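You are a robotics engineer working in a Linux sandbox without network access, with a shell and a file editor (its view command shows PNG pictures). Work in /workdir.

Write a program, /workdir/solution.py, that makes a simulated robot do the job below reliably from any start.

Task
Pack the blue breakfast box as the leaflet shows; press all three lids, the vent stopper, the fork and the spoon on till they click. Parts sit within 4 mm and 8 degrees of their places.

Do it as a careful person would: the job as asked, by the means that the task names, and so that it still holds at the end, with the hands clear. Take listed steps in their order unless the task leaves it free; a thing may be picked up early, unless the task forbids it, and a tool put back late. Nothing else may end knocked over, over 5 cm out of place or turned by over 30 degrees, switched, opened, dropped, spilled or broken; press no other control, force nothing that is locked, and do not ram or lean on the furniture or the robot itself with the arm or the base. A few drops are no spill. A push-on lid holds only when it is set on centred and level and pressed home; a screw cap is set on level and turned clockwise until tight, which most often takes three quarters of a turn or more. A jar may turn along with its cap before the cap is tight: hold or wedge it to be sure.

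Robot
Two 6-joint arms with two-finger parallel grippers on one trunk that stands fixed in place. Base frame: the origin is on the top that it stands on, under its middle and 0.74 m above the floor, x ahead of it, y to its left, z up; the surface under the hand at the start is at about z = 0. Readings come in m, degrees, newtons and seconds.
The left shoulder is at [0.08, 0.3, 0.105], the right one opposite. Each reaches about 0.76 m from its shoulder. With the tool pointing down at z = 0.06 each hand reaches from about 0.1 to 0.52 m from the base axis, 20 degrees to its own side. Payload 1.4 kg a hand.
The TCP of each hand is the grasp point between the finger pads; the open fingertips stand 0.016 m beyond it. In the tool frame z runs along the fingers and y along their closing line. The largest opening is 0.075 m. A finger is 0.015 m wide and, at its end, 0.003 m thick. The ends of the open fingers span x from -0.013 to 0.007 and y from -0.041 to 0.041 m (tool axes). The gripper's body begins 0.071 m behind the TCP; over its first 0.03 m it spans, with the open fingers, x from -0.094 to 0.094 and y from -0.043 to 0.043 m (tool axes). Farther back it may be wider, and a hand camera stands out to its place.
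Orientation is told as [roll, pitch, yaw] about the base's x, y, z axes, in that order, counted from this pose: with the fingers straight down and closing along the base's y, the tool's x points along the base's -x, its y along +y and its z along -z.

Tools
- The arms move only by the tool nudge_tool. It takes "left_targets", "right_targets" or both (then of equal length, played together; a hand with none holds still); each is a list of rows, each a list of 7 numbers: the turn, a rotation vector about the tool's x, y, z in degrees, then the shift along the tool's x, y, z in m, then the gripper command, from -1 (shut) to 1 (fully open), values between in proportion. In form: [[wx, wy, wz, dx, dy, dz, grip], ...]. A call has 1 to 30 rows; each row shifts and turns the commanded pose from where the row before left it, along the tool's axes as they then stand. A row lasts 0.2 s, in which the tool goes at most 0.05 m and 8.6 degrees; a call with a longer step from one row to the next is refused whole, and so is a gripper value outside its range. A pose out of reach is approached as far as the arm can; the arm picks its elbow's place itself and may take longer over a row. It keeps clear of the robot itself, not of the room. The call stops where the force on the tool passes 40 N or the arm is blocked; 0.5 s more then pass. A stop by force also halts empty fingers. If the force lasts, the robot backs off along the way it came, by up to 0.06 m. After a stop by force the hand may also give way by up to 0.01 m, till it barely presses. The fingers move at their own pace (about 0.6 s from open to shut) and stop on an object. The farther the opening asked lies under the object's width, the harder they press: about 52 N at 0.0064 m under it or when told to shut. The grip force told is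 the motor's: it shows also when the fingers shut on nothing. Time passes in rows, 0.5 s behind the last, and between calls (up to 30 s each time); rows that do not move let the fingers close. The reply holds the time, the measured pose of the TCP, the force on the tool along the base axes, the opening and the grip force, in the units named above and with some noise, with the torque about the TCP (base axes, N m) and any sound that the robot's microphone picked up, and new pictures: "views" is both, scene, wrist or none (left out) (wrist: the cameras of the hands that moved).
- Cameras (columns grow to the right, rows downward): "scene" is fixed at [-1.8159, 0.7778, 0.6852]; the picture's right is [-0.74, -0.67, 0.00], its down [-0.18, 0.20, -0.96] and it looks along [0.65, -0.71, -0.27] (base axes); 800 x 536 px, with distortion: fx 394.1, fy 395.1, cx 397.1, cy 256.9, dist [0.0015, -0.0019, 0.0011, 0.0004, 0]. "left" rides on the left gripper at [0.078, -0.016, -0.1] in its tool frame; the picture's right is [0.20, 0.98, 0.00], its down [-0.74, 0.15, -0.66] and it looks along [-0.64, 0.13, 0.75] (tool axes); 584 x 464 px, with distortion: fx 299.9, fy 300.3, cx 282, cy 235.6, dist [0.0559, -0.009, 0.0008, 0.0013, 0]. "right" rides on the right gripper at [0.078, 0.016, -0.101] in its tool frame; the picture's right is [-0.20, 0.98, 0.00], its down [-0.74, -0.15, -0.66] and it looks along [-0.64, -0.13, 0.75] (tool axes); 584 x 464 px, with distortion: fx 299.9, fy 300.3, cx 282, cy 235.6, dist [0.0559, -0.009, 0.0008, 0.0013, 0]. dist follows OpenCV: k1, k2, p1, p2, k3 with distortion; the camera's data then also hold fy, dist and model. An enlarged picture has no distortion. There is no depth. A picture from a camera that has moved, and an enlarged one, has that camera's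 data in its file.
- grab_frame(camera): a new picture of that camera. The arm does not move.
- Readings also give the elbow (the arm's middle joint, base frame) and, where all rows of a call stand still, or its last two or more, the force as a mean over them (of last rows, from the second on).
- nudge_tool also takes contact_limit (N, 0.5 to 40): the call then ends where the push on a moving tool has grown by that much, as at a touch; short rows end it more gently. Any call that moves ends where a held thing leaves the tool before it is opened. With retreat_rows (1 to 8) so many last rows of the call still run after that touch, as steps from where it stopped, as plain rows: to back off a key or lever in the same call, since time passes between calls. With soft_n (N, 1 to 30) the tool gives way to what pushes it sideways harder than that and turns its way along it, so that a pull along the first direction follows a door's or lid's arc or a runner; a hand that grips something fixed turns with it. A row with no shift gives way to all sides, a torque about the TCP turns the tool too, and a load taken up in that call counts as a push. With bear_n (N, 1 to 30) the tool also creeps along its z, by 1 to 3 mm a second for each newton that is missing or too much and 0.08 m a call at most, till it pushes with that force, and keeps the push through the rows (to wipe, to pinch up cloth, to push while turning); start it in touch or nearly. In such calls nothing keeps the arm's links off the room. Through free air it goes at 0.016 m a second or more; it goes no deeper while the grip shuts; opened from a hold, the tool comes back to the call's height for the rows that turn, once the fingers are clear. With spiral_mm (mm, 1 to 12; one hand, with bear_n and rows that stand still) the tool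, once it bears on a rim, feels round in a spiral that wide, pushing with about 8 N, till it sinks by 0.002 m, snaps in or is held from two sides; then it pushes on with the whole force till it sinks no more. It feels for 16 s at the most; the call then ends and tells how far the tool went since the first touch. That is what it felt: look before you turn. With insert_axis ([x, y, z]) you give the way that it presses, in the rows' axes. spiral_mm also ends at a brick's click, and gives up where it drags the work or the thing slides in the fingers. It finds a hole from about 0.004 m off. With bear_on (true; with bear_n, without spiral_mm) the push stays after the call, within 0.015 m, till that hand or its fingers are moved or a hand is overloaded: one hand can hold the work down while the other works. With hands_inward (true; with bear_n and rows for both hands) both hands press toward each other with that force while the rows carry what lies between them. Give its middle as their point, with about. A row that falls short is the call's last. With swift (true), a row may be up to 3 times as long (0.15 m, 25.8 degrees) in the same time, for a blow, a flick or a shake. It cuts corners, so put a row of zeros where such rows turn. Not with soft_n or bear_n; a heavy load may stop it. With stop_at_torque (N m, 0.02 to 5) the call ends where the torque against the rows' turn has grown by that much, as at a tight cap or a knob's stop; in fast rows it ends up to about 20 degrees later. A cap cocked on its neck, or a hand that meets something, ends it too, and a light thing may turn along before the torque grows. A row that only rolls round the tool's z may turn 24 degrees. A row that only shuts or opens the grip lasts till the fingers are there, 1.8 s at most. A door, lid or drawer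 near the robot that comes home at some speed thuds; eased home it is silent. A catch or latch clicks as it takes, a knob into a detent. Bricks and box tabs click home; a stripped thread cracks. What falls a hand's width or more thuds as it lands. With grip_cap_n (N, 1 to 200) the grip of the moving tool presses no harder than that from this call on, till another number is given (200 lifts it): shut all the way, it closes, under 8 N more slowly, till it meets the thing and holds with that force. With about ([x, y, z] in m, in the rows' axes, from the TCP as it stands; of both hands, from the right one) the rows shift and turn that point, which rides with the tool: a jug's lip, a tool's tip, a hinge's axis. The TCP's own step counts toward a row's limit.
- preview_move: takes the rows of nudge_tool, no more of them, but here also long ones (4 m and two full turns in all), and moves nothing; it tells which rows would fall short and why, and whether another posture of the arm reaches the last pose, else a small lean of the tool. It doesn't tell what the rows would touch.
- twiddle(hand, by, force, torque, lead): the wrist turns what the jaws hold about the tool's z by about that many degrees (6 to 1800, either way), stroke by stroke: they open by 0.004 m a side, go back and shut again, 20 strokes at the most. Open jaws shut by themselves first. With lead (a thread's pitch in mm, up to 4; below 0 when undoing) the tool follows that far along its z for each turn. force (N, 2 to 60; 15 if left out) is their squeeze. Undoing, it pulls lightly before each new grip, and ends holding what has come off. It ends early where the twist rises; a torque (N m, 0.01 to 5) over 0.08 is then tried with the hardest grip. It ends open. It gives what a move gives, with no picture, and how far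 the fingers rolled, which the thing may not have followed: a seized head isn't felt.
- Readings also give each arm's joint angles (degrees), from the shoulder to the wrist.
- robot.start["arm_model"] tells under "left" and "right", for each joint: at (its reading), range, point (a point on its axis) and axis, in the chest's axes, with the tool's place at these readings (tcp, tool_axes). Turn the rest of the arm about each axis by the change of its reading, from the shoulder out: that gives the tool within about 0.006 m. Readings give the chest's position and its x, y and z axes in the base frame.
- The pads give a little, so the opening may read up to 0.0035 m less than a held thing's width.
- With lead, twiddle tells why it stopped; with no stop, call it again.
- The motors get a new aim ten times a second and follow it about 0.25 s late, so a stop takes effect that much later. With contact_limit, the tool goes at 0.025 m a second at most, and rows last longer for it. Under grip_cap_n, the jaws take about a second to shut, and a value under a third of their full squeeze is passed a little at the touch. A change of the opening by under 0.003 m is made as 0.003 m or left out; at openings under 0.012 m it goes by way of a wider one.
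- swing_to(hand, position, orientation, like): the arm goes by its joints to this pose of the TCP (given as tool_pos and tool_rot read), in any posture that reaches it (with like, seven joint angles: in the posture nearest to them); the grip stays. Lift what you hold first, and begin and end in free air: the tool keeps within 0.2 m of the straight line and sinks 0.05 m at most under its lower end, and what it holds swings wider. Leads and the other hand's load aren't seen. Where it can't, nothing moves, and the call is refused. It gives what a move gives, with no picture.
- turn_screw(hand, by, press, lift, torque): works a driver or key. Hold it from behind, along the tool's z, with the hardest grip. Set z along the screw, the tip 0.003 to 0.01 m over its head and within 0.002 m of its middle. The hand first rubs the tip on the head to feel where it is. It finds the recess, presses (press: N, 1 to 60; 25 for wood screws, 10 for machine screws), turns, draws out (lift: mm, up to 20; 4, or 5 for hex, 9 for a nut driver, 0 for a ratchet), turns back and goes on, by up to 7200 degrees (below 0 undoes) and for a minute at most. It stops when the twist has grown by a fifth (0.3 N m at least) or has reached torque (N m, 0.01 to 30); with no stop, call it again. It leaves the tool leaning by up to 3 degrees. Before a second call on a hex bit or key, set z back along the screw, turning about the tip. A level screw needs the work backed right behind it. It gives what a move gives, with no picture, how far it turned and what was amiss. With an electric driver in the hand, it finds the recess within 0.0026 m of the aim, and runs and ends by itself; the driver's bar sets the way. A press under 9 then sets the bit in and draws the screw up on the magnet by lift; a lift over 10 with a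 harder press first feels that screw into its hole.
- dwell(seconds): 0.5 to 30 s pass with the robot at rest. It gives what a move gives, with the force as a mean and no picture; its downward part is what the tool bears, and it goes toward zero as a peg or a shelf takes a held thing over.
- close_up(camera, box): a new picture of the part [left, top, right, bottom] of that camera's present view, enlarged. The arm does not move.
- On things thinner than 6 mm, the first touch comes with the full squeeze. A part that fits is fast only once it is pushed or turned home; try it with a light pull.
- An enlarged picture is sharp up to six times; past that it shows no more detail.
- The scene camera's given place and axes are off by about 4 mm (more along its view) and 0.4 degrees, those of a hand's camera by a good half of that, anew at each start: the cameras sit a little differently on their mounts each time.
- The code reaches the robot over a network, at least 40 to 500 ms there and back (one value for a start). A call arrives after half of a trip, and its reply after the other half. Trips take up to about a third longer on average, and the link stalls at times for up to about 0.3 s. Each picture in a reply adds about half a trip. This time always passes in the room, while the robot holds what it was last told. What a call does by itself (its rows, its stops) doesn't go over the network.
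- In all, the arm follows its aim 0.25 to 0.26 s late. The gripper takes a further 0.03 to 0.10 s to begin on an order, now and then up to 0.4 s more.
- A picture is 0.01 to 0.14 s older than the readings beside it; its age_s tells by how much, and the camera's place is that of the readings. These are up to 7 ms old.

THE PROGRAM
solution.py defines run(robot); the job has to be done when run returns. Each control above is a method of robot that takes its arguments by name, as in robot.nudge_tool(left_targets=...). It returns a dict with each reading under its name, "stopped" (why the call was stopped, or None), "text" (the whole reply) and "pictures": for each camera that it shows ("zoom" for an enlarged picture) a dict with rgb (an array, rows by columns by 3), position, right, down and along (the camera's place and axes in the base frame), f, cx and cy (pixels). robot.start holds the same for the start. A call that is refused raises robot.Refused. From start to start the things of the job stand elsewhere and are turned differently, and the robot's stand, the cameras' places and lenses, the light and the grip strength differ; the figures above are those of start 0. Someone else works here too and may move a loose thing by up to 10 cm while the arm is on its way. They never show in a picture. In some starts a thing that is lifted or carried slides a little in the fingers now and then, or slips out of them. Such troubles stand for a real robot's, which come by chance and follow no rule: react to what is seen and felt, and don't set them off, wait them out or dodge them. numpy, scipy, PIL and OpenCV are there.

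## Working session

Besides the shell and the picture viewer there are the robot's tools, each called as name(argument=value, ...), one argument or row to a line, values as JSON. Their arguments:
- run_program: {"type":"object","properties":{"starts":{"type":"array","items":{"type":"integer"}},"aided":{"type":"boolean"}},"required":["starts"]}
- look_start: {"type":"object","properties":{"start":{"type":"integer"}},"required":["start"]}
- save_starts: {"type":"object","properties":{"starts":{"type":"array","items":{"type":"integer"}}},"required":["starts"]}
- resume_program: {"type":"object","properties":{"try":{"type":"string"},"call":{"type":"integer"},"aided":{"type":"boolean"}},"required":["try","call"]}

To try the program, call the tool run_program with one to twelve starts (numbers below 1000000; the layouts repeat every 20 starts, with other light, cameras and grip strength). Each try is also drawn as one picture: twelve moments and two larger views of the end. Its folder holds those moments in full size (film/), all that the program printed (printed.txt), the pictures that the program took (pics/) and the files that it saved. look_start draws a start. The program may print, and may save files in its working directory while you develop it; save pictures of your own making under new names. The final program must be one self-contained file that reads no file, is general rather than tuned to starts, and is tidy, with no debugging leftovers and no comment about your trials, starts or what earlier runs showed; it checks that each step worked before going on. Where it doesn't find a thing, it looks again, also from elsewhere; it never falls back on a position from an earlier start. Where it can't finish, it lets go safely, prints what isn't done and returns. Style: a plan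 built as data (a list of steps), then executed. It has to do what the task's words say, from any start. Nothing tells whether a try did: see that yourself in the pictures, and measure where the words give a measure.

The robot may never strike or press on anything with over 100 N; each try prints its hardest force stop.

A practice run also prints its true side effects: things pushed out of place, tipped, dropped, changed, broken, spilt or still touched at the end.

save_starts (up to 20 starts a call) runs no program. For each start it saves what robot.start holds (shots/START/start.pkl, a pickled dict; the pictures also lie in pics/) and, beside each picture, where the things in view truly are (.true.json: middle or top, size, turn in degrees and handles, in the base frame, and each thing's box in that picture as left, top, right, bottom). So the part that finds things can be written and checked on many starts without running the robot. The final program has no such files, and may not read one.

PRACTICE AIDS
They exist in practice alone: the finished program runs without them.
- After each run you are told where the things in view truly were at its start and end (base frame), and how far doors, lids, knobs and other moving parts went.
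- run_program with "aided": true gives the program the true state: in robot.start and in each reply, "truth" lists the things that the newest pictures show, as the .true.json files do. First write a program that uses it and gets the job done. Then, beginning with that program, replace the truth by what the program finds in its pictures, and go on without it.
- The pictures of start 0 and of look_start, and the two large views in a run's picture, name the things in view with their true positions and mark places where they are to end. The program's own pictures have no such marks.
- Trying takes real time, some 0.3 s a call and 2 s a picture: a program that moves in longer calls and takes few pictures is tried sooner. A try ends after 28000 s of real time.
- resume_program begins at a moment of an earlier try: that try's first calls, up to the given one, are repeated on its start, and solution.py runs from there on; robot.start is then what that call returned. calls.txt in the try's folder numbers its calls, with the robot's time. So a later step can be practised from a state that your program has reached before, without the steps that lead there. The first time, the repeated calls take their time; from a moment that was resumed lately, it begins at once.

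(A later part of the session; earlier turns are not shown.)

```bash
cd /workdir; wc -l src/*.py; cat src/a_geom.py src/d_parts.py src/d_tint.py
```

```text
  114 src/a_geom.py
  116 src/b_chain.py
  113 src/c_shape.py
  153 src/d_parts.py
   33 src/d_tint.py
  159 src/e_view.py
   84 src/f_calib.py
  265 src/g_world.py
  224 src/h_arm.py
  177 src/i_holds.py
  438 src/j_skills.py
   60 src/k_plan.py
 1936 total
"""Pack the breakfast box as its leaflet shows.

Each arm first looks over the table and calibrates itself on the grain of the
wood. Parts are found by colour and measured by fitting their outlines. PLAN,
at the end of the file, lists the steps; each is checked by sight and repeated
if its part is not in place. Lengths are in m and angles in rad, except in the
shape tables, which are in mm.
"""
import re
from copy import copy
from dataclasses import dataclass, field
from functools import cache, cached_property
from itertools import combinations, product

import cv2
import numpy as np
from scipy.ndimage import gaussian_filter1d
from scipy.optimize import least_squares
from scipy.spatial import ConvexHull
from scipy.spatial.distance import cdist
from scipy.spatial.transform import Rotation

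MM = 0.001
DEG = np.pi / 180
UP = np.array([0.0, 0.0, 1.0])


class Setback(Exception):
    """An attempt went wrong; the step may be tried again."""


class DeadEnd(Exception):
    """The job cannot be finished."""


# ------------------------------------------------------------------ geometry

def pose(rotation=None, position=None):
    T = np.eye(4)
    if rotation is not None:
        T[:3, :3] = rotation
    if position is not None:
        T[:3, 3] = position
    return T


def turn(vector):
    """The pose that turns by this rotation vector."""
    return pose(cv2.Rodrigues(np.array(vector, float))[0])


def shift(x=0.0, y=0.0, z=0.0):
    return pose(position=[x, y, z])


def spin(axis, angle):
    """Turns about axis 0, 1 or 2; angle may be an array."""
    angle = np.asarray(angle, float)
    T = np.zeros(angle.shape + (4, 4))
    i, j = (axis + 1) % 3, (axis + 2) % 3
    T[..., axis, axis] = T[..., 3, 3] = 1
    T[..., i, i] = T[..., j, j] = np.cos(angle)
    T[..., j, i] = np.sin(angle)
    T[..., i, j] = -T[..., j, i]
    return T


def inverse(T):
    return np.linalg.inv(T)


def apply(T, points):
    return points @ np.swapaxes(T[..., :3, :3], -1, -2) + T[..., None, :3, 3]


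def rotvec(T):
    return Rotation.from_matrix(T[..., :3, :3]).as_rotvec()


def twist(T):
    """A pose as six numbers: rotation vector and shift."""
    return np.r_[rotvec(T), T[:3, 3]]


def untwist(x):
    return shift(*x[3:]) @ turn(x[:3])


def norm(v):
    return np.linalg.norm(v, axis=-1)


def unit(v):
    return v / np.maximum(norm(v), 1e-12)[..., None]


def yaw_of(T):
    return np.arctan2(T[1, 0], T[0, 0])


def lean_of(T):
    return np.arccos(np.clip(T[2, 2], -1, 1))


def wrap(angle, period=2 * np.pi):
    return (angle + period / 2) % period - period / 2


def ramp(value, low, high):
    """0 at low, 1 at high, in proportion between."""
    return np.clip((value - low) / (high - low), 0, 1)


DOWN = spin(1, np.pi)


def slab(length, width, radius, low, high, steps=4):
    return prism(ring(length, width, radius, 0, steps=steps), low, high)


def plate(length):
    """A divider's plate, with its chamfered corners."""
    side = ((length / 2 - 2, 0), (length / 2, 2), (length / 2, 43.6), (length / 2 - 2, 45.6))
    return np.array([(x, sign * y, z) for x in (-1.5, 1.5) for sign in (1, -1) for y, z in side])


def mirrored(*solids):
    """The solids and their mirror images in y."""
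    return [np.array(solid, float) * [1, side, 1] for solid in solids for side in (1, -1)]


def cuts(*levels):
    """A finger's solids from its (z, back, thickness) levels."""
    faces = [block((back, 7), (0, thickness), [z]) for z, back, thickness in levels]
    return [np.vstack(pair) for pair in zip(faces, faces[1:])]


FINGER = cuts((16, -6, 3), (-15, -33, 8.5), (-38, -54, 20), (-44, -76, 24), (-60, -98, 36), (-85, -98, 45))
FINGERS = [Shape([solid * [1, side, 1] for solid in FINGER]) for side in (1, -1)]
PALM = Shape([block((-92, 10), (-60, 60), (-100, -65))], spacing=8)
BRACKET = Shape([block((-75, 98), (-43, 43), (-125, -85)), block((-80, -5), (-38, 38), (-205, -125))], spacing=10)
LINK = Shape([lathe((80, 0), (80, 130), steps=8)], spacing=50)
TIP = np.vstack([block((-5.6, 5.55), (37.5, 40.25), [14.75]), block((-27.6, 5.8), (37.6, 44.5), [-10.25])])
FINGERTIPS = Shape(mirrored(TIP), spacing=1.0, keep=lambda a, b: max(a[2], b[2]) > 0)


def hand_shapes(tool, opening):
    return [(FINGERS[0], tool @ shift(y=opening / 2)), (FINGERS[1], tool @ shift(y=-opening / 2)), (PALM, tool)]


BOX = Shape([block((-93, 93), (-59, 59), (0, 4)), block((93.2, 95.6), (-56, 56), (0, 56)),
             block((-95.6, -93.2), (-56, 56), (0, 56)), block((89.5, 94), (-5.5, 5.5), (0, 52)),
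             *mirrored(block((-90, 90), (59.2, 61.6), (0, 56)), block((14.5, 25.5), (55.5, 60), (0, 52)),
                       *(prism([(88 * s, 59.2), (90 * s, 61.6), (95.6 * s, 56), (93.2 * s, 54)], 0, 56) for s in (1, -1)))],
            outline=[slab(191.2, 123.2, 8, 14, 56)], loops=[ring(186.4, 118.4, 5.6, 56)], spacing=4,
            keep=lambda a, b: max(a[2], b[2]) > 50)
LONG_DIVIDER = Shape([plate(116), *mirrored(block((0, 5.5), (2, 5), (0, 45)))], outline=[plate(116)])
SHORT_DIVIDER = Shape([plate(70)])
POT = Shape([lathe((38.2, 0), (42.1, 2), (42.3, 35.8))], loops=[oval(38, 38, 35.8)])
POT_LID = Shape([lathe((48.3, 0), (48.3, 9.5), (47.8, 10.1), (46.8, 10.3))], loops=[oval(43.5, 43.5, 0)])
SANDWICH = Shape([np.vstack([slab(96.8, 43.3, 5, 1.5, 29.5, 2), slab(93.8, 40.3, 4, 0, 31, 2)])], smooth=True)
FORK_PRINT = np.array([(-68.5, -3.3), (19, -3.3), (35.2, -12.2), (42, -12.2), (42, 12.2), (35.2, 12.2), (19, 3.3), (-68.5, 3.3)])
LID_PLATE = slab(199.1, 131.3, 8.5, 0, 11.1)
BOX_LID = Shape([LID_PLATE, bar((-30, 30), (-6, 6), (10, 31), 1),
                 *mirrored(*(block((x - 3, x + 3), (33.7, 52.3), (11, 22)) for x in (-57, 12)))], outline=[LID_PLATE],
                loops=[oval(48.8, 29.6, 11.1, 43.9, 43), np.c_[FORK_PRINT - [0, 43], [11.1] * 8], oval(8.8, 8.8, 11.1, 74, steps=12)])
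STOPPER = Shape([lathe((18.4, 5), (18.4, 15), (17.2, 16.4), (14.4, 17)), lathe((8, 0), (8, 5), steps=12)], spacing=1.5)
STEM = bar((-68.5, 20), (-6, 6), (0, 9), 0.8)
FORK = Shape([STEM, prism(np.vstack(mirrored([(19, 5, 0), (35.5, 12.2, 0), (68.5, 11, 0)])), 2.5, 6.5)],
             smooth=True, spacing=2.5, keep=lambda a, b: min(a[0], b[0]) < 60)
SPOON = Shape([STEM, np.vstack([oval(48.5, 30, 8.5, 44), oval(48.5, 30, 7, 44), oval(29, 18, 2, 44)])], smooth=True, spacing=2.5)
BOARD = Shape([slab(300, 300, 15, 0, 10)], spacing=8, smooth=True)
LEAFLET = Shape([np.vstack([block((-96.5, 96.5), (-210, 210), [0]), block((44, 50), (-210, 210), [265])])], spacing=10)
HOLDER = Shape([block((-9, 9), (-5, 5), (0, 16))])
RAIL = Shape([block((-3, 3), (-32, 32), (-8, 0))])
POLE = Shape([lathe((120, 0), (120, 90), steps=12), lathe((90, 0), (90, 600), steps=12)], spacing=20)
FOOT = Shape([block((-45, 45), (-105, 105), (0, 22)), block((-45, 45), (-45, 45), (0, 120))], spacing=10)


UPRIGHT, ON_SIDE, ON_BACK, OVER = (0, 0, 0), (0, 90, 0), (0, -90, 0), (180, 0, 0)


@dataclass(eq=False)
class Kind:
    """What things of one kind have in common; lengths in mm and angles in degrees.

    period: the turn after which it is the same, in rad (0 if round).
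    floor, level: the usual height of its underside, and the height over that at which it is looked for.
    grips: for each way that it can lie: where the fingertips go, the turn of their closing line from y, and the width there.
    squeeze, give, shut: the grip's most force in N, how much narrower that makes it, and the opening asked.
    lean: how far it may lean.
    reach: how far from a first guess its edges are looked for.
    marks: pairs of points that differ in lightness unless it is half a turn off.
    stands: the fixtures that it rests in at first.
    rolls: how far the closing line may slope.
    sure: the match below which it is looked at more closely.
    """
    shape: Shape
    period: float
    floor: float
    level: float
    grips: dict = field(default_factory=lambda: {UPRIGHT: []})
    squeeze: float = 200
    give: float = 2
    shut: float = 0
    lean: float = 0.3
    reach: float = 12
    marks: tuple = ()
    stands: tuple = ()
    rolls: tuple = (0,)
    sure: float = 0.5

    @cached_property
    def rests(self):
        """Its poses on a floor, upright first."""
        rests = [turn(np.radians(side)) @ shift(z=-self.shape.middle[2]) for side in self.grips]
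        return [shift(z=-apply(T, self.shape.corners)[:, 2].min()) @ T for T in rests]

    @property
    def stable(self):
        """Whether it stands on its own."""
        return np.ptp(self.shape.corners, axis=0)[:2].min() > 10 * MM

    def period_at(self, rest):
        return self.period if abs(rest[2, 2]) > 0.5 else WHOLE

    def rest_of(self, T):
        """The number of the rest that is nearest to a pose."""
        ups = np.array([rest[2, :3] for rest in self.rests])
        return int((ups @ T[2, :3] if self.period else -np.abs(np.arccos(ups[:, 2]) - lean_of(T))).argmax())


def round_grips(width, upright, lying, over, along=0):
    """Grips across a round thing, from the height of the fingertips for each way that it lies."""
    return {UPRIGHT: [((0, 0, upright), 0, width)], ON_SIDE: [((along, 0, lying), 0, width)], OVER: [((0, 0, over), 0, width)]}


def streak(start, end, aside):
    """Points along a line, each paired with one beside it."""
    line = np.linspace(start, end, 8)
    return np.stack([line, line + aside], axis=1) * MM


HALF, WHOLE = np.pi, 2 * np.pi
SLOTS = [streak((91, 0, 25), (91, 0, 50), (0, aside, 0)) for aside in (14, -14)] + [
    streak((20, y, 25), (20, y, 50), (aside, 0, 0)) for y in (-57, 57) for aside in (14, -14)]
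RIBS = [streak((3.5, y, 45), (5, y, 45), (0, 4 * y, 0)) for y in (-3.5, 3.5)]
PRINTS = [streak((30, 43, 11), (58, 43, 11), (0, -21, 0)), streak((72, 0, 11), (76, 0, 11), (0, 12, 0))]
CUTLERY_GRIPS = {UPRIGHT: [((-20, 0, z), 0, 12) for z in (0, 3)]}
RAILS = [(RAIL, shift(x * MM)) for x in (-55, 15)]
KINDS = {
    'leaflet': Kind(LEAFLET, HALF, 0, 0, reach=25),
    'board': Kind(BOARD, HALF / 2, 0, 10),
    'box': Kind(BOX, WHOLE, 0, 40, marks=SLOTS),
    'long divider': Kind(LONG_DIVIDER, WHOLE, 10, 45, {UPRIGHT: [((0, y, 31), 90, 3) for y in (-22, 22)]}, reach=3, marks=RIBS,
                         stands=[(HOLDER, shift(y=y * MM)) for y in (-35, 35)]),
    'short divider': Kind(SHORT_DIVIDER, HALF, 10, 45, {UPRIGHT: [((0, y, 31), 90, 3) for y in (0, -10, 10)]}, reach=3,
                          stands=[(HOLDER, shift(y=y * MM)) for y in (-21, 21)]),
    'pot': Kind(POT, 0, 5, 20, round_grips(41, 23, 16, 20), 10, lean=8, sure=0.85),
    'pot lid': Kind(POT_LID, 0, 5, 7, round_grips(48, 3.5, 19, 3.5), lean=8, sure=0.8),
    'sandwich': Kind(SANDWICH, HALF, 5, 25, {UPRIGHT: [((x, 0, 21), 0, 43) for x in (0, -10, 10)]}, 3.5, 6, 37, lean=8,
                     rolls=(0, -8, 8, -16, 16)),
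    'box lid': Kind(BOX_LID, WHOLE, 8, 10, {UPRIGHT: [((0, 0, 15), 0, 12)]}, lean=4, marks=PRINTS),
    'stopper': Kind(STOPPER, 0, 2, 12, round_grips(18, 8, 4.5, 4, 2.5), lean=8, reach=8, sure=1),
    'fork': Kind(FORK, WHOLE, 18, 5, CUTLERY_GRIPS, lean=1, stands=RAILS),
    'spoon': Kind(SPOON, WHOLE, 18, 5, CUTLERY_GRIPS, lean=1, stands=RAILS),
}


# ------------------------------------------------------------------- colours

GREYS = ('dark', 'grey', 'pale', 'white')


def is_wood(rgb):
    red, green, blue = np.moveaxis(rgb.astype(np.float32) + 1, -1, 0)
    return (red > 1.2 * blue) & (red < 2.6 * blue) & (green > 0.55 * red) & (green < 0.92 * red) & (red > 50)


def likeness(rgb, wood, colour):
    """How much each pixel looks like the colour, judged against the wood in the same camera."""
    r, g, b = np.moveaxis(np.log((cv2.GaussianBlur(rgb, (0, 0), 0.7) + np.float32(4)) / np.float32(wood + 4)), -1, 0)
    red, yellow, light = r - g, g - b, g
    warm, hue = red + yellow, yellow - red
    grey = ramp(warm, -0.12, -0.25) * ramp(warm, -1.05, -0.9)
    orange = ramp(red - 0.35 * yellow, 0.08, 0.15) * ramp(red, 0.08, 0.18)
    return {
        'wood': lambda: is_wood(rgb),
        'dark': lambda: ramp(light, -0.2, -0.8),
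        'grey': lambda: grey * ramp(hue, 0.45, 0.3),
        'pale': lambda: grey * ramp(light - np.minimum(warm + 0.5, 0) * 2, -0.55, -0.2),
        'white': lambda: grey * ramp(light, -0.1, 0.2),
        'ridge': lambda: grey * ramp(light - cv2.morphologyEx(light, cv2.MORPH_OPEN, np.ones((11, 11))), 0.05, 0.3),
        'warm': lambda: ramp(warm, -0.3, -0.1) * ramp(light, -1.6, -1.2),
        'blue': lambda: ramp(warm, -0.55, -0.8),
        'green': lambda: ramp(hue, 0.3, 0.55) * ramp(red, -0.08, -0.18),
        'red': lambda: ramp(hue, -0.3, -0.55),
        'orange': lambda: orange * ramp(hue, -0.38, -0.22),
        'toast': lambda: ramp(hue, 0.04, 0.12) * ramp(yellow, -0.06, 0.04) * ramp(red, -0.28, -0.18) * (1 - orange),
    }[colour]()
```

```bash
cd /workdir; cat src/j_skills.py src/k_plan.py
```

```text
# -------------------------------------------------------------------- skills

SURVEY = np.radians([(8, 16, 83, 79, -33, 97), (7, -33, 125, 79, -36, 90), (-30, -24, 127, 75, -36, 87),
                     (-86, -48, 129, 73, -40, 91), (-25, -45, 127, 69, 36, -98), (-14, 6, 80, 79, 39, -93),
                     (22, -6, 87, 80, 36, -85), (108, -47, 128, 66, 36, -100)])
PARK = np.radians([65, -3, 85, 84, 0, 0])
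TIPS = shift(z=16 * MM)
FIRM = np.r_[np.array([0.5, 3, 0.5]) * DEG, np.array([2, 0.7, 1.5]) * MM]
SLID = np.r_[np.array([0.7, 10, 0.7]) * DEG, np.array([6, 0.7, 6]) * MM]


def note(*words):
    pass


def corners(shape, T):
    return apply(T, block(*zip(shape.low, shape.high)))


def stray(shape, T, seat):
    """How far a part at T is off its seat: the most that any of its corners is aside, and its height."""
    turned = inverse(seat) @ T
    off = corners(shape, turned) - corners(shape, np.eye(4)) if shape.radius > 0.035 else turned[None, :3, 3]
    return norm(off[:, :2]).max(), off[:, 2].mean()


class Packer:

    def __init__(self, robot):
        self.arms = [Arm(robot, hand) for hand in MIRROR]
        self.world = World(THINGS)

    def other(self, arm):
        return self.arms[arm is self.arms[0]]

    def obstacles(self, arm):
        return self.world.shapes(arm.held) + self.other(arm).shapes()

    def travel(self, arm, q, alone=True):
        """Moves an arm to a posture, as a rule after parking the other one."""
        if arm.margin(q) < -10 * DEG:
            raise Setback('a pose is out of reach')
        if alone:
            self.park(self.other(arm))
        if np.abs(q - arm.q).max() > 1 * DEG:
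            stopped = arm.follow(arm.route(q, self.obstacles(arm)))
            if stopped:
                arm.rise(HOVER / 2)
                raise Setback(stopped)
        if alone and norm(arm.tool[:3, 3] - arm.model.tool(q)[:3, 3]) > 25 * MM:
            raise Setback('the arm fell short')

    def park(self, arm):
        if np.abs(PARK * MIRROR[arm.hand] - arm.q).max() > 5 * DEG:
            self.travel(arm, PARK * MIRROR[arm.hand], alone=False)

    def survey(self):
        sets = []
        for arm in self.arms:
            sets.append([])
            for q in SURVEY * MIRROR[arm.hand]:
                arm.follow(np.linspace(arm.q, q, int(np.abs(q - arm.q).max() / 0.1) + 2)[1:])
                sets[-1].append(arm.look())
        calibrate(sets)
        self.world.fixtures = [(POLE, self.arms[0].model.foot)] + [
            (FOOT, arm.model.foot @ shift(*arm.model.chain.base[:2])) for arm in self.arms]
        self.world.survey(sum(sets, []))

    def vantages(self, arm, point, slant, distance, avoid=(), demerit=None):
        """Up to three postures from which the arm's camera sees the point at about this slant and distance, best first."""
        q, cameras = arm.stances
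        away = cameras[:, :3, 3] - point
        local = -np.einsum('nji,nj->ni', cameras[:, :3, :3], away)
        aside = norm((local[:, :2] / local[:, 2:].clip(1e-3) - [0, -0.42]) / [0.3, 0.17])
        cost = (aside ** 4 + ((np.arccos(unit(away)[:, 2]) - slant) / (12 * DEG)) ** 2
                + (3 * np.log(norm(away) / distance)) ** 2 + 0.5 * np.abs(q - arm.q).max(1))
        other = self.other(arm).shapes() + list(avoid)
        cost += 12 * ramp(cdist(cameras[:, :3, 3], [apply(T, shape.middle)[0] for shape, T in other]).min(1), 0.28, 0.15)
        best = np.argsort(cost)[:200 if demerit else 60]
        room = np.minimum(gaps(arm.skin(q[best], OPEN), self.world.shapes(), 0.05) + 0.03,
                          gaps(arm.skin(q[best], OPEN), other, 0.08, table=False))
        found = []
        for _, i in sorted((cost[i] + 40 * (0.08 - gap) + (demerit(cameras[i, :3, 3]) if demerit else 0), i)
                           for i, gap in zip(best, room) if gap > 0.05):
            if len(found) < 3 and all(norm(away[i] - away[j]) > 0.1 for j in found):
                found.append(i)
        return list(q[found])

    def guess(self, thing, slack=3.0):
        tilted = lean_of(thing.pose) > 2 * DEG and not thing.parent
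        return Guess(thing.kind.shape, self.world.tint(thing), thing.pose, doubt(4 if tilted else 0.3, slack, slack, 1))

    def accept(self, thing, guess):
        """Takes a measured pose over if the fit was good."""
        note('sight', thing.name, twist(shift(*-thing.middle) @ guess.pose @ inverse(thing.pose) @ shift(*thing.middle)), guess)
        good = merit(guess) > 0.3 and (guess.match > 0.55 or guess.shape.radius < 0.1)
        if good and thing.kind.shape.radius > 0.1:
            self.world.move(thing, guess.pose)
        elif good:
            thing.pose = guess.pose
        return good

    def sight(self, thing, views, slacks=(3, 10)):
        """Measures a thing near where it should be, farther out if it fits badly there; tells whether it is there."""
        guesses = []
        for slack in slacks:
            if not guesses or guesses[-1].match < 0.92:
                guesses.append(self.guess(thing, slack))
                fit(views, guesses[-1:], self.world.screens(thing), min(slack + 2, thing.kind.reach) * MM)
        return self.accept(thing, max(guesses, key=lambda guess: merit(guess) + 0.03 * (guess is guesses[0])))

    def examine(self, thing):
        """Looks at a part closely from several sides, to tell how it lies; tells whether it is there."""
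        arm = min((arm for arm in self.arms if not arm.held), key=lambda arm: norm(arm.model.chain.base - thing.middle))
        arm.opening, views, screens = OPEN, [], self.world.screens(thing)

        def demerit(eye):
            hidden = any(shape.hides(apply(inverse(T), eye)[0], apply(inverse(T), thing.middle), 5 * MM)[0] for shape, T in screens)
            return 10 * hidden + sum(8 * (unit(eye - thing.middle) @ unit(v.eye - thing.middle)) ** 6 for v in views)

        for _ in range(3):
            for q in self.vantages(arm, thing.middle, 45 * DEG, 0.22, demerit=demerit)[:1]:
                self.travel(arm, q)
                views.append(arm.look(corners(thing.kind.shape, thing.pose)))
        guess = self.world.orient(thing, views)
        if merit(guess) > 0.35:
            thing.pose, thing.doubtful = guess.pose, False
        return not thing.doubtful

    def find(self, thing):
        """Looks for a thing that is not where it was, from more and more places."""
        note('find', thing.name)
        views, refuted = [], []
        last = np.r_[(0.3, 0) if thing.pose is None else thing.middle[:2], 0.02]
        arms = sorted((arm for arm in self.arms if not arm.held), key=lambda arm: norm(arm.model.chain.base - last))
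        rounds = [(arms[0], last)] + [(arm, None) for arm in arms] + [
            (arm, np.array([x, y * MIRROR[arm.hand][0], 0.02])) for arm in arms for x, y in product((0.15, 0.4), (0.05, 0.45))]
        for arm, point in rounds:
            arm.opening = OPEN
            for q in SURVEY * MIRROR[arm.hand] if point is None else self.vantages(arm, point, 20 * DEG, 0.3):
                self.travel(arm, q)
                views.append(arm.look())
                before = [(t, t.pose) for t in self.world.family(thing)]
                while len(views) > 1 and self.world.search([thing], views, refuted):
                    note('found', thing.pose[:3, 3] * 1000, lean_of(thing.pose) / DEG)
                    thing.doubtful = len(before) == 1 and bool(thing.kind.grips[UPRIGHT])
                    if not thing.doubtful or self.examine(thing):
                        thing.lost = False
                        return
                    refuted.append(thing.middle)
                    thing.pose = before[0][1]
        raise DeadEnd(f'the {thing.name} is not to be seen')

    def allows(self, arm, T):
        """Asks the robot about a tool pose that is close to its own body."""
        if min(berth(arm, T)) > 0.2:
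            return True
        self.park(self.other(arm))
        return arm.allows(T)

    def plan(self, thing, goals, rise, failed, direct=True):
        planner = Planner(self.world, self.arms, thing, goals, rise)
        for carry in failed:
            planner.avoid(carry)
        carry = planner.choose(self.allows, direct)
        note('carry', thing.name, carry and (carry.arm.hand, round(float(carry.cost), 1), 'relay' * carry.relay, *(int(np.arccos(-(T @ carry.hold)[2, 2]) / DEG + 0.5) for T in (carry.start, carry.seat))))
        return carry

    def pick(self, carry, thing):
        """Closes in on a part, sighting it on the way, and grips it."""
        arm, box = carry.arm, self.world['box']
        marks = [thing.parent.base] if thing.parent else [thing]
        if not thing.parent and self.world.over_box(thing) and not self.world['box lid'].parent:
            marks.insert(0, box)
        arm.opening, thing.pose = OPEN, carry.start
        top = max(apply(t.pose, t.kind.shape.corners)[:, 2].max() for t in [thing] + marks)
        clear = top - (thing.pose @ carry.hold @ TIPS)[2, 3] + 10 * MM
        hover = max(HOVER * ramp((thing.pose @ carry.hold)[2, 0], -0.8, -0.4), clear + 15 * MM)
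        self.travel(arm, arm.model.joints(arm.above(thing.pose @ carry.hold, hover)))
        for low in (False, True):
            view = arm.look()
            for mark in marks:
                if not self.sight(mark, [view]):
                    arm.rise(HOVER * low)
                    mark.lost = True
                    raise Setback(f'the {mark.name} is not where it was')
            arm.opening = arm.roomiest(thing.pose @ carry.hold, carry.width, self.world.shapes(thing))
            if not low:
                arm.plumb(shift(z=clear) @ thing.pose @ carry.hold, 8 * MM)
        left = arm.lower(thing.pose @ carry.hold, clear - 6 * MM)
        note('down', left * 1000, twist(inverse(thing.pose @ carry.hold) @ arm.tool))
        if left > 4 * MM:
            arm.rise(HOVER)
            raise Setback(f'the fingers did not get round the {thing.name}')
        for _ in range(2):
            arm.grip(thing.kind.shut * MM, grip_cap_n=thing.kind.squeeze)
        if not arm.grips(thing.kind, carry.width):
            arm.grip(max(arm.reading('width') + 5 * MM, carry.width + 2 * PLAY))
            arm.rise(HOVER)
            thing.lost = True
            raise Setback(f'the {thing.name} is not in the hand')
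        arm.held, arm.in_hand, arm.gripped, thing.parent = thing, inverse(carry.hold), carry.width, None
        arm.in_hand[[0, 2], 3] = (inverse(arm.tool) @ thing.pose)[[0, 2], 3]

    def let_go(self, arm, rise):
        thing, arm.held = arm.held, None
        thing.pose = arm.tool @ arm.in_hand
        arm.grip(arm.roomiest(arm.tool, arm.gripped, self.world.shapes(thing)))
        arm.rise(rise)

    def post_watcher(self, arm, T):
        """Puts the other hand's camera where it sees the held part from a new side, with the tool at T."""
        watcher, shape = self.other(arm), arm.held.kind.shape
        points = apply(T @ arm.in_hand, shape.points[::1 + len(shape.points) // 60])
        middle, hand = points.mean(0), hand_shapes(T, arm.gripped) + [(BRACKET, T)]
        own = unit((T @ arm.model.mount)[:3, 3] - middle)

        def demerit(eye):
            hidden = np.any([part.hides(apply(inverse(at), eye)[0], apply(inverse(at), points), 3 * MM * (part is PALM)) for part, at in hand], axis=0)
            return 8 * hidden.mean() + 4 * (unit(eye - middle) @ own).clip(0) ** 4

        for q in self.vantages(watcher, middle, (40 if shape is BOX_LID else 55) * DEG, 0.38, arm.shapes(arm.model.joints(T)), demerit)[:1]:
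            watcher.opening = OPEN
            self.travel(watcher, q, alone=False)
            return watcher

    def watch(self, watcher, mark, *others):
        """The watcher's view, set right by a mark whose pose is known; None if the mark does not show."""
        holder = self.other(watcher)
        view = watcher.look(np.vstack([corners(t.kind.shape, t.pose) for t in (mark, *others)]))
        view.load = [(shape, T) for shape, T in holder.shapes() if shape is not holder.held.kind.shape]
        fits = []
        for aside in (0, 8 * MM, -8 * MM):
            if all(guess.match < 0.85 for guess, _ in fits):
                guess, moved = self.guess(mark, 0.1), copy(view)
                guess.doubt /= 5
                moved.place(view.camera @ shift(y=aside))
                fit([moved], [guess], self.world.screens(mark), (8 if aside else 15) * MM, [moved])
                fits.append((guess, moved))
        guess, moved = max(fits, key=lambda pair: merit(pair[0]))
        note('watcher', mark.name, twist(shift(*-mark.middle) @ moved.camera @ inverse(view.camera) @ shift(*mark.middle)), *[g for g, _ in fits])
        return moved if guess.match > 0.55 and merit(guess) > 0.4 else None

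    def peek(self, arm, base, watcher):
        """Draws the held part away for a moment; gives the pose of what it hid, as seen from the watcher."""
        q = arm.q
        self.travel(arm, arm.lifted(q, 0.7), alone=False)
        view = watcher and self.watch(watcher, base)
        base.lost = not view
        if base.lost:
            raise Setback(f'the {base.name} is not where it was')
        self.travel(arm, q, alone=False)
        return inverse(view.camera) @ base.pose

    def measure_held(self, arm, views, others, free):
        """Fits the held part, along with other guesses; a part that is not free is taken to be in the hand as it was."""
        thing, tool = arm.held, views[0].tool
        screens = [(shape, T) for shape, T in self.world.screens(thing) if all(shape is not g.shape for g in others)]
        held = Guess(thing.kind.shape, self.world.tint(thing), tool @ arm.in_hand, FIRM if free else FIRM / 5, tool)
        fit(views, others + [held], screens, (5 if free else 3) * MM, views[1:])
        note('held', thing.name, twist(inverse(tool) @ held.pose @ inverse(arm.in_hand)), held)
        if free and held.match < 0.85:
            slides = [Guess(held.shape, held.colour, tool @ shift(z=z * MM) @ spin(1, angle * DEG) @ arm.in_hand, SLID, tool)
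                      for z, angle in product((3, 10), (-10, 0, 10))]
            for slid in slides:
                fit(views, [slid], screens + [(g.shape, g.pose) for g in others], 6 * MM)
            held = max([held] + slides, key=lambda guess: merit(guess) + 0.1 * (guess is held))
            note('slid?', twist(inverse(tool) @ held.pose @ inverse(arm.in_hand)), held)
        if merit(held) > 0.35:
            thing.pose, arm.in_hand = held.pose, inverse(tool) @ held.pose

    def line_up(self, arm, parent, watcher, hidden, free):
        """Measures the held part and what it goes to, with both cameras; tells whether that is still there.

        hidden is the pose from peek, if the part hides what it goes to.
        """
        thing, base, views = arm.held, parent.base, [arm.look()]
        if hidden is None:
            self.sight(base, views)
            views += filter(None, [watcher and self.watch(watcher, base, thing)])
            fixed = self.guess(base)
            self.measure_held(arm, views, [fixed], free)
            base.lost = not self.accept(base, fixed)
        else:
            self.measure_held(arm, views, [], free)
            views += filter(None, [self.watch(watcher, thing)])
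            if len(views) > 1:
                self.measure_held(arm, views, [], False)
                self.world.move(base, views[1].camera @ hidden)
        if free and parent is not base and not base.lost:
            self.sight(parent, views, [1])
            note('onto', ('truth', parent, parent.pose, self.world['box']))
        note('at', ('truth', thing, thing.pose, self.world['box']))
        return not base.lost

    def put(self, carry, step):
        """Brings the held part over its seat, lowers it, presses it home if it clicks, and lets go; tells whether it went in."""
        arm, thing, parent = carry.arm, carry.arm.held, self.world[step.into]
        clear, meet, seat = step.clear * MM, step.meet * MM, inverse(parent.pose) @ carry.seat

        def above(height=0):
            return shift(z=height) @ parent.pose @ seat @ inverse(arm.in_hand)

        def look(free):
            if not self.line_up(arm, parent, watcher, hidden, free):
                arm.rise(clear + 30 * MM - arm.height_over(above()))
                raise Setback(f'the {parent.base.name} is not where it was')

        self.travel(arm, arm.model.joints(above(clear + 15 * MM)))
        watcher = self.post_watcher(arm, above(meet))
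        arm.snapped = False
        for _ in range(3):
            hidden = self.peek(arm, parent, watcher) if thing.kind.shape is BOX_LID else None
            look(True)
            arm.lower(above(meet + 9 * MM), clear - meet - 6 * MM)
            look(meet > 0)
            arm.lower(above(), meet + 6 * MM, meet + 3 * MM)
            self.line_up(arm, parent, watcher, hidden, False)
            parent.base.lost = False
            aside, high = stray(thing.kind.shape, thing.pose, parent.pose @ seat)
            note('down', aside * 1000, high * 1000, arm.height_over(above()) * 1000)
            if step.clicks and not arm.snapped and aside < 2.5 * MM and high < meet + 2.5 * MM:
                arm.press()
                note('pressed', arm.snapped, twist(inverse(above()) @ arm.tool))
            if arm.snapped if step.clicks else aside < 4 * MM and high < 3.5 * MM:
                self.let_go(arm, clear + 10 * MM)
                thing.parent, thing.seat = parent, step.pose if parent is parent.base else parent.seat @ step.pose
                return True
            arm.rise(clear + 15 * MM - high)
        return False

    def set_down(self, carry):
        arm, thing = carry.arm, carry.arm.held
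        self.travel(arm, arm.model.joints(arm.above(carry.seat @ inverse(arm.in_hand), HOVER * 0.75)))
        arm.lower(carry.seat @ inverse(arm.in_hand), 5 * MM)
        self.let_go(arm, HOVER)
        thing.pose, thing.doubtful = carry.seat, lean_of(carry.start) > 30 * DEG

    def inspect(self, thing):
        """Looks down on a part that was put in; gives the seat nearest to it."""
        base = thing.base
        arm = min(self.arms, key=lambda arm: norm(arm.tool[:3, 3] - thing.middle))
        self.park(self.other(arm))
        arm.opening = OPEN
        for q in self.vantages(arm, thing.middle, 5 * DEG, 0.23):
            self.travel(arm, q)
            views = [arm.look()]
            if not self.sight(base, views):
                continue
            if base is thing:
                return thing.pose
            seat = min(alike(thing.kind, base.pose @ thing.seat), key=lambda T: norm(rotvec(inverse(T) @ thing.pose)))
            thing.pose = shift(*(thing.pose - seat)[:2, 3]) @ seat
            if self.sight(thing, views):
                note('seated', twist(inverse(seat) @ thing.pose), ('truth', thing, thing.pose, self.world['box']))
                return seat
        thing.lost, thing.parent = True, None
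        raise Setback(f'the {thing.name} is not in its place')

    def adjust(self, thing, seat, failed):
        """Takes a part that is a little off its seat and shifts it there."""
        carry = self.plan(thing, alike(thing.kind, seat), HOVER, failed)
        if not carry:
            raise DeadEnd(f'there is no room to take the {thing.name}')
        arm, parent = carry.arm, thing.parent
        offset = inverse(thing.pose) @ seat
        offset = shift(*offset[:2, 3]) @ spin(2, yaw_of(offset) * bool(thing.kind.period))
        offset = inverse(carry.start) @ thing.pose @ offset @ inverse(thing.pose) @ carry.start
        self.pick(carry, thing)
        goal = thing.pose @ offset @ inverse(arm.in_hand)
        arm.rise(4 * MM)
        arm.lower(goal, 2.5 * MM)
        self.let_go(arm, HOVER)
        thing.parent = parent

    def in_place(self, step, failed):
        """Whether a part that was put in is where it belongs; if not, it is shifted there."""
        thing = self.world[step.part]
        seat = self.inspect(thing)
        off = twist(inverse(seat) @ thing.pose)
        good = norm(off[3:5]) < step.play * MM and abs(off[2]) * bool(thing.kind.period) < 4 * DEG
        if not good and step.play < 3:
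            self.adjust(thing, seat, failed)
        elif not good:
            thing.parent = None
        return good

    def do(self, step):
        """Carries out a step, trying again after setbacks."""
        thing, parent = self.world[step.part], self.world[step.into]
        failed, refused = [], False
        for _ in range(16):
            carry = None
            try:
                for other in self.world.things.values():
                    if other.lost:
                        self.find(other)
                if thing.parent:
                    if self.in_place(step, failed):
                        return
                    continue
                held = any(arm.held for arm in self.arms)
                if thing.doubtful and not held and not self.examine(thing):
                    thing.lost = True
                    continue
                goals, rise = alike(thing.kind, parent.pose @ step.pose), (step.clear + 15) * MM
                carry = refused and held and self.plan(thing, goals, rise, failed, False) or self.plan(thing, goals, rise, failed)
                if not carry:
                    raise DeadEnd(f'no hand can take the {thing.name} to its place')
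                if not held:
                    self.pick(carry, thing)
                    carry.arm.rise(HOVER)
                if carry.relay:
                    self.set_down(carry)
                    thing.doubtful |= refused
                refused = not carry.relay and not self.put(carry, step)
            except Setback as setback:
                note('setback', setback)
                if carry and not thing.lost and not carry.arm.held:
                    failed.append(carry)
        raise DeadEnd(f'the {thing.name} does not go into its place')

    def finish(self):
        """Lays down what a hand still holds, and takes the hands away."""
        for arm in sorted(self.arms, key=lambda arm: not arm.held):
            try:
                if arm.held:
                    carry = self.plan(arm.held, arm.held.pose[None], HOVER, [], False)
                    if carry:
                        self.set_down(carry)
                    else:
                        arm.lower(shift(z=-arm.height_over(np.eye(4))) @ arm.tool)
                        self.let_go(arm, HOVER)
                self.park(arm)
            except Setback as setback:
                print(f'The {arm.hand} arm could not be put away: {setback}.')


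# ---------------------------------------------------------------------- plan

@dataclass
class Step:
    """Seats a part in another; the seat is x, y, z in mm and a turn in degrees.

    clear, meet: how far above its seat it is clear of everything, and first meets what takes it, in mm.
    play: how far aside it may be seen afterwards, in mm.
    """
    part: str
    into: str
    seat: tuple
    clear: float
    meet: float
    play: float
    clicks: bool = False

    @property
    def pose(self):
        return shift(*np.array(self.seat[:3]) * MM) @ spin(2, self.seat[3] * DEG)


THINGS = [
    ('leaflet', 'leaflet', 'white'), ('one board', 'board', 'grey'), ('other board', 'board', 'grey'),
    ('box', 'box', 'blue'), ('box lid', 'box lid', 'pale'),
    ('long divider', 'long divider', 'pale'), ('short divider', 'short divider', 'pale'),
    ('first sandwich', 'sandwich', 'toast'), ('second sandwich', 'sandwich', 'toast'),
    ('red pot', 'pot', 'red'), ('red pot lid', 'pot lid', 'red'),
    ('green pot', 'pot', 'green'), ('green pot lid', 'pot lid', 'green'),
    ('stopper', 'stopper', 'orange'), ('fork', 'fork', 'orange'), ('spoon', 'spoon', 'orange'),
]

PLAN = [
    Step('long divider', 'box', (20.1, 0, 4, 0), 52, 50, 3.5),
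    Step('short divider', 'box', (57.5, 0, 4, 90), 52, 50, 3.5),
    Step('red pot', 'box', (58, -30.5, 4, 0), 52, 0, 2.9),
    Step('green pot', 'box', (58, 30.5, 4, 0), 52, 0, 2.9),
    Step('red pot lid', 'red pot', (0, 0, 28, 0), 25, 8, 2.3, clicks=True),
    Step('green pot lid', 'green pot', (0, 0, 28, 0), 25, 8, 2.3, clicks=True),
    Step('first sandwich', 'box', (-37.5, -27, 5, 0), 51, 0, 2.5),
    Step('second sandwich', 'box', (-37.5, 27, 5, 0), 51, 0, 2.5),
    Step('box lid', 'box', (0, 0, 48.3, 0), 15, 9, 5, clicks=True),
    Step('stopper', 'box lid', (74, 0, 6, 0), 25, 5, 5, clicks=True),
    Step('fork', 'box lid', (0, -43, 15, 0), 20, 7, 5, clicks=True),
    Step('spoon', 'box lid', (0, 43, 15, 0), 20, 7, 5, clicks=True),
]


def run(robot):
    packer, left = Packer(robot), list(PLAN)
    try:
        packer.survey()
        while left:
            packer.do(left[0])
            left.pop(0)
    except DeadEnd as reason:
        print(f'Stopped, as {reason}. Not done:', ', '.join(step.part for step in left))
    packer.finish()
```

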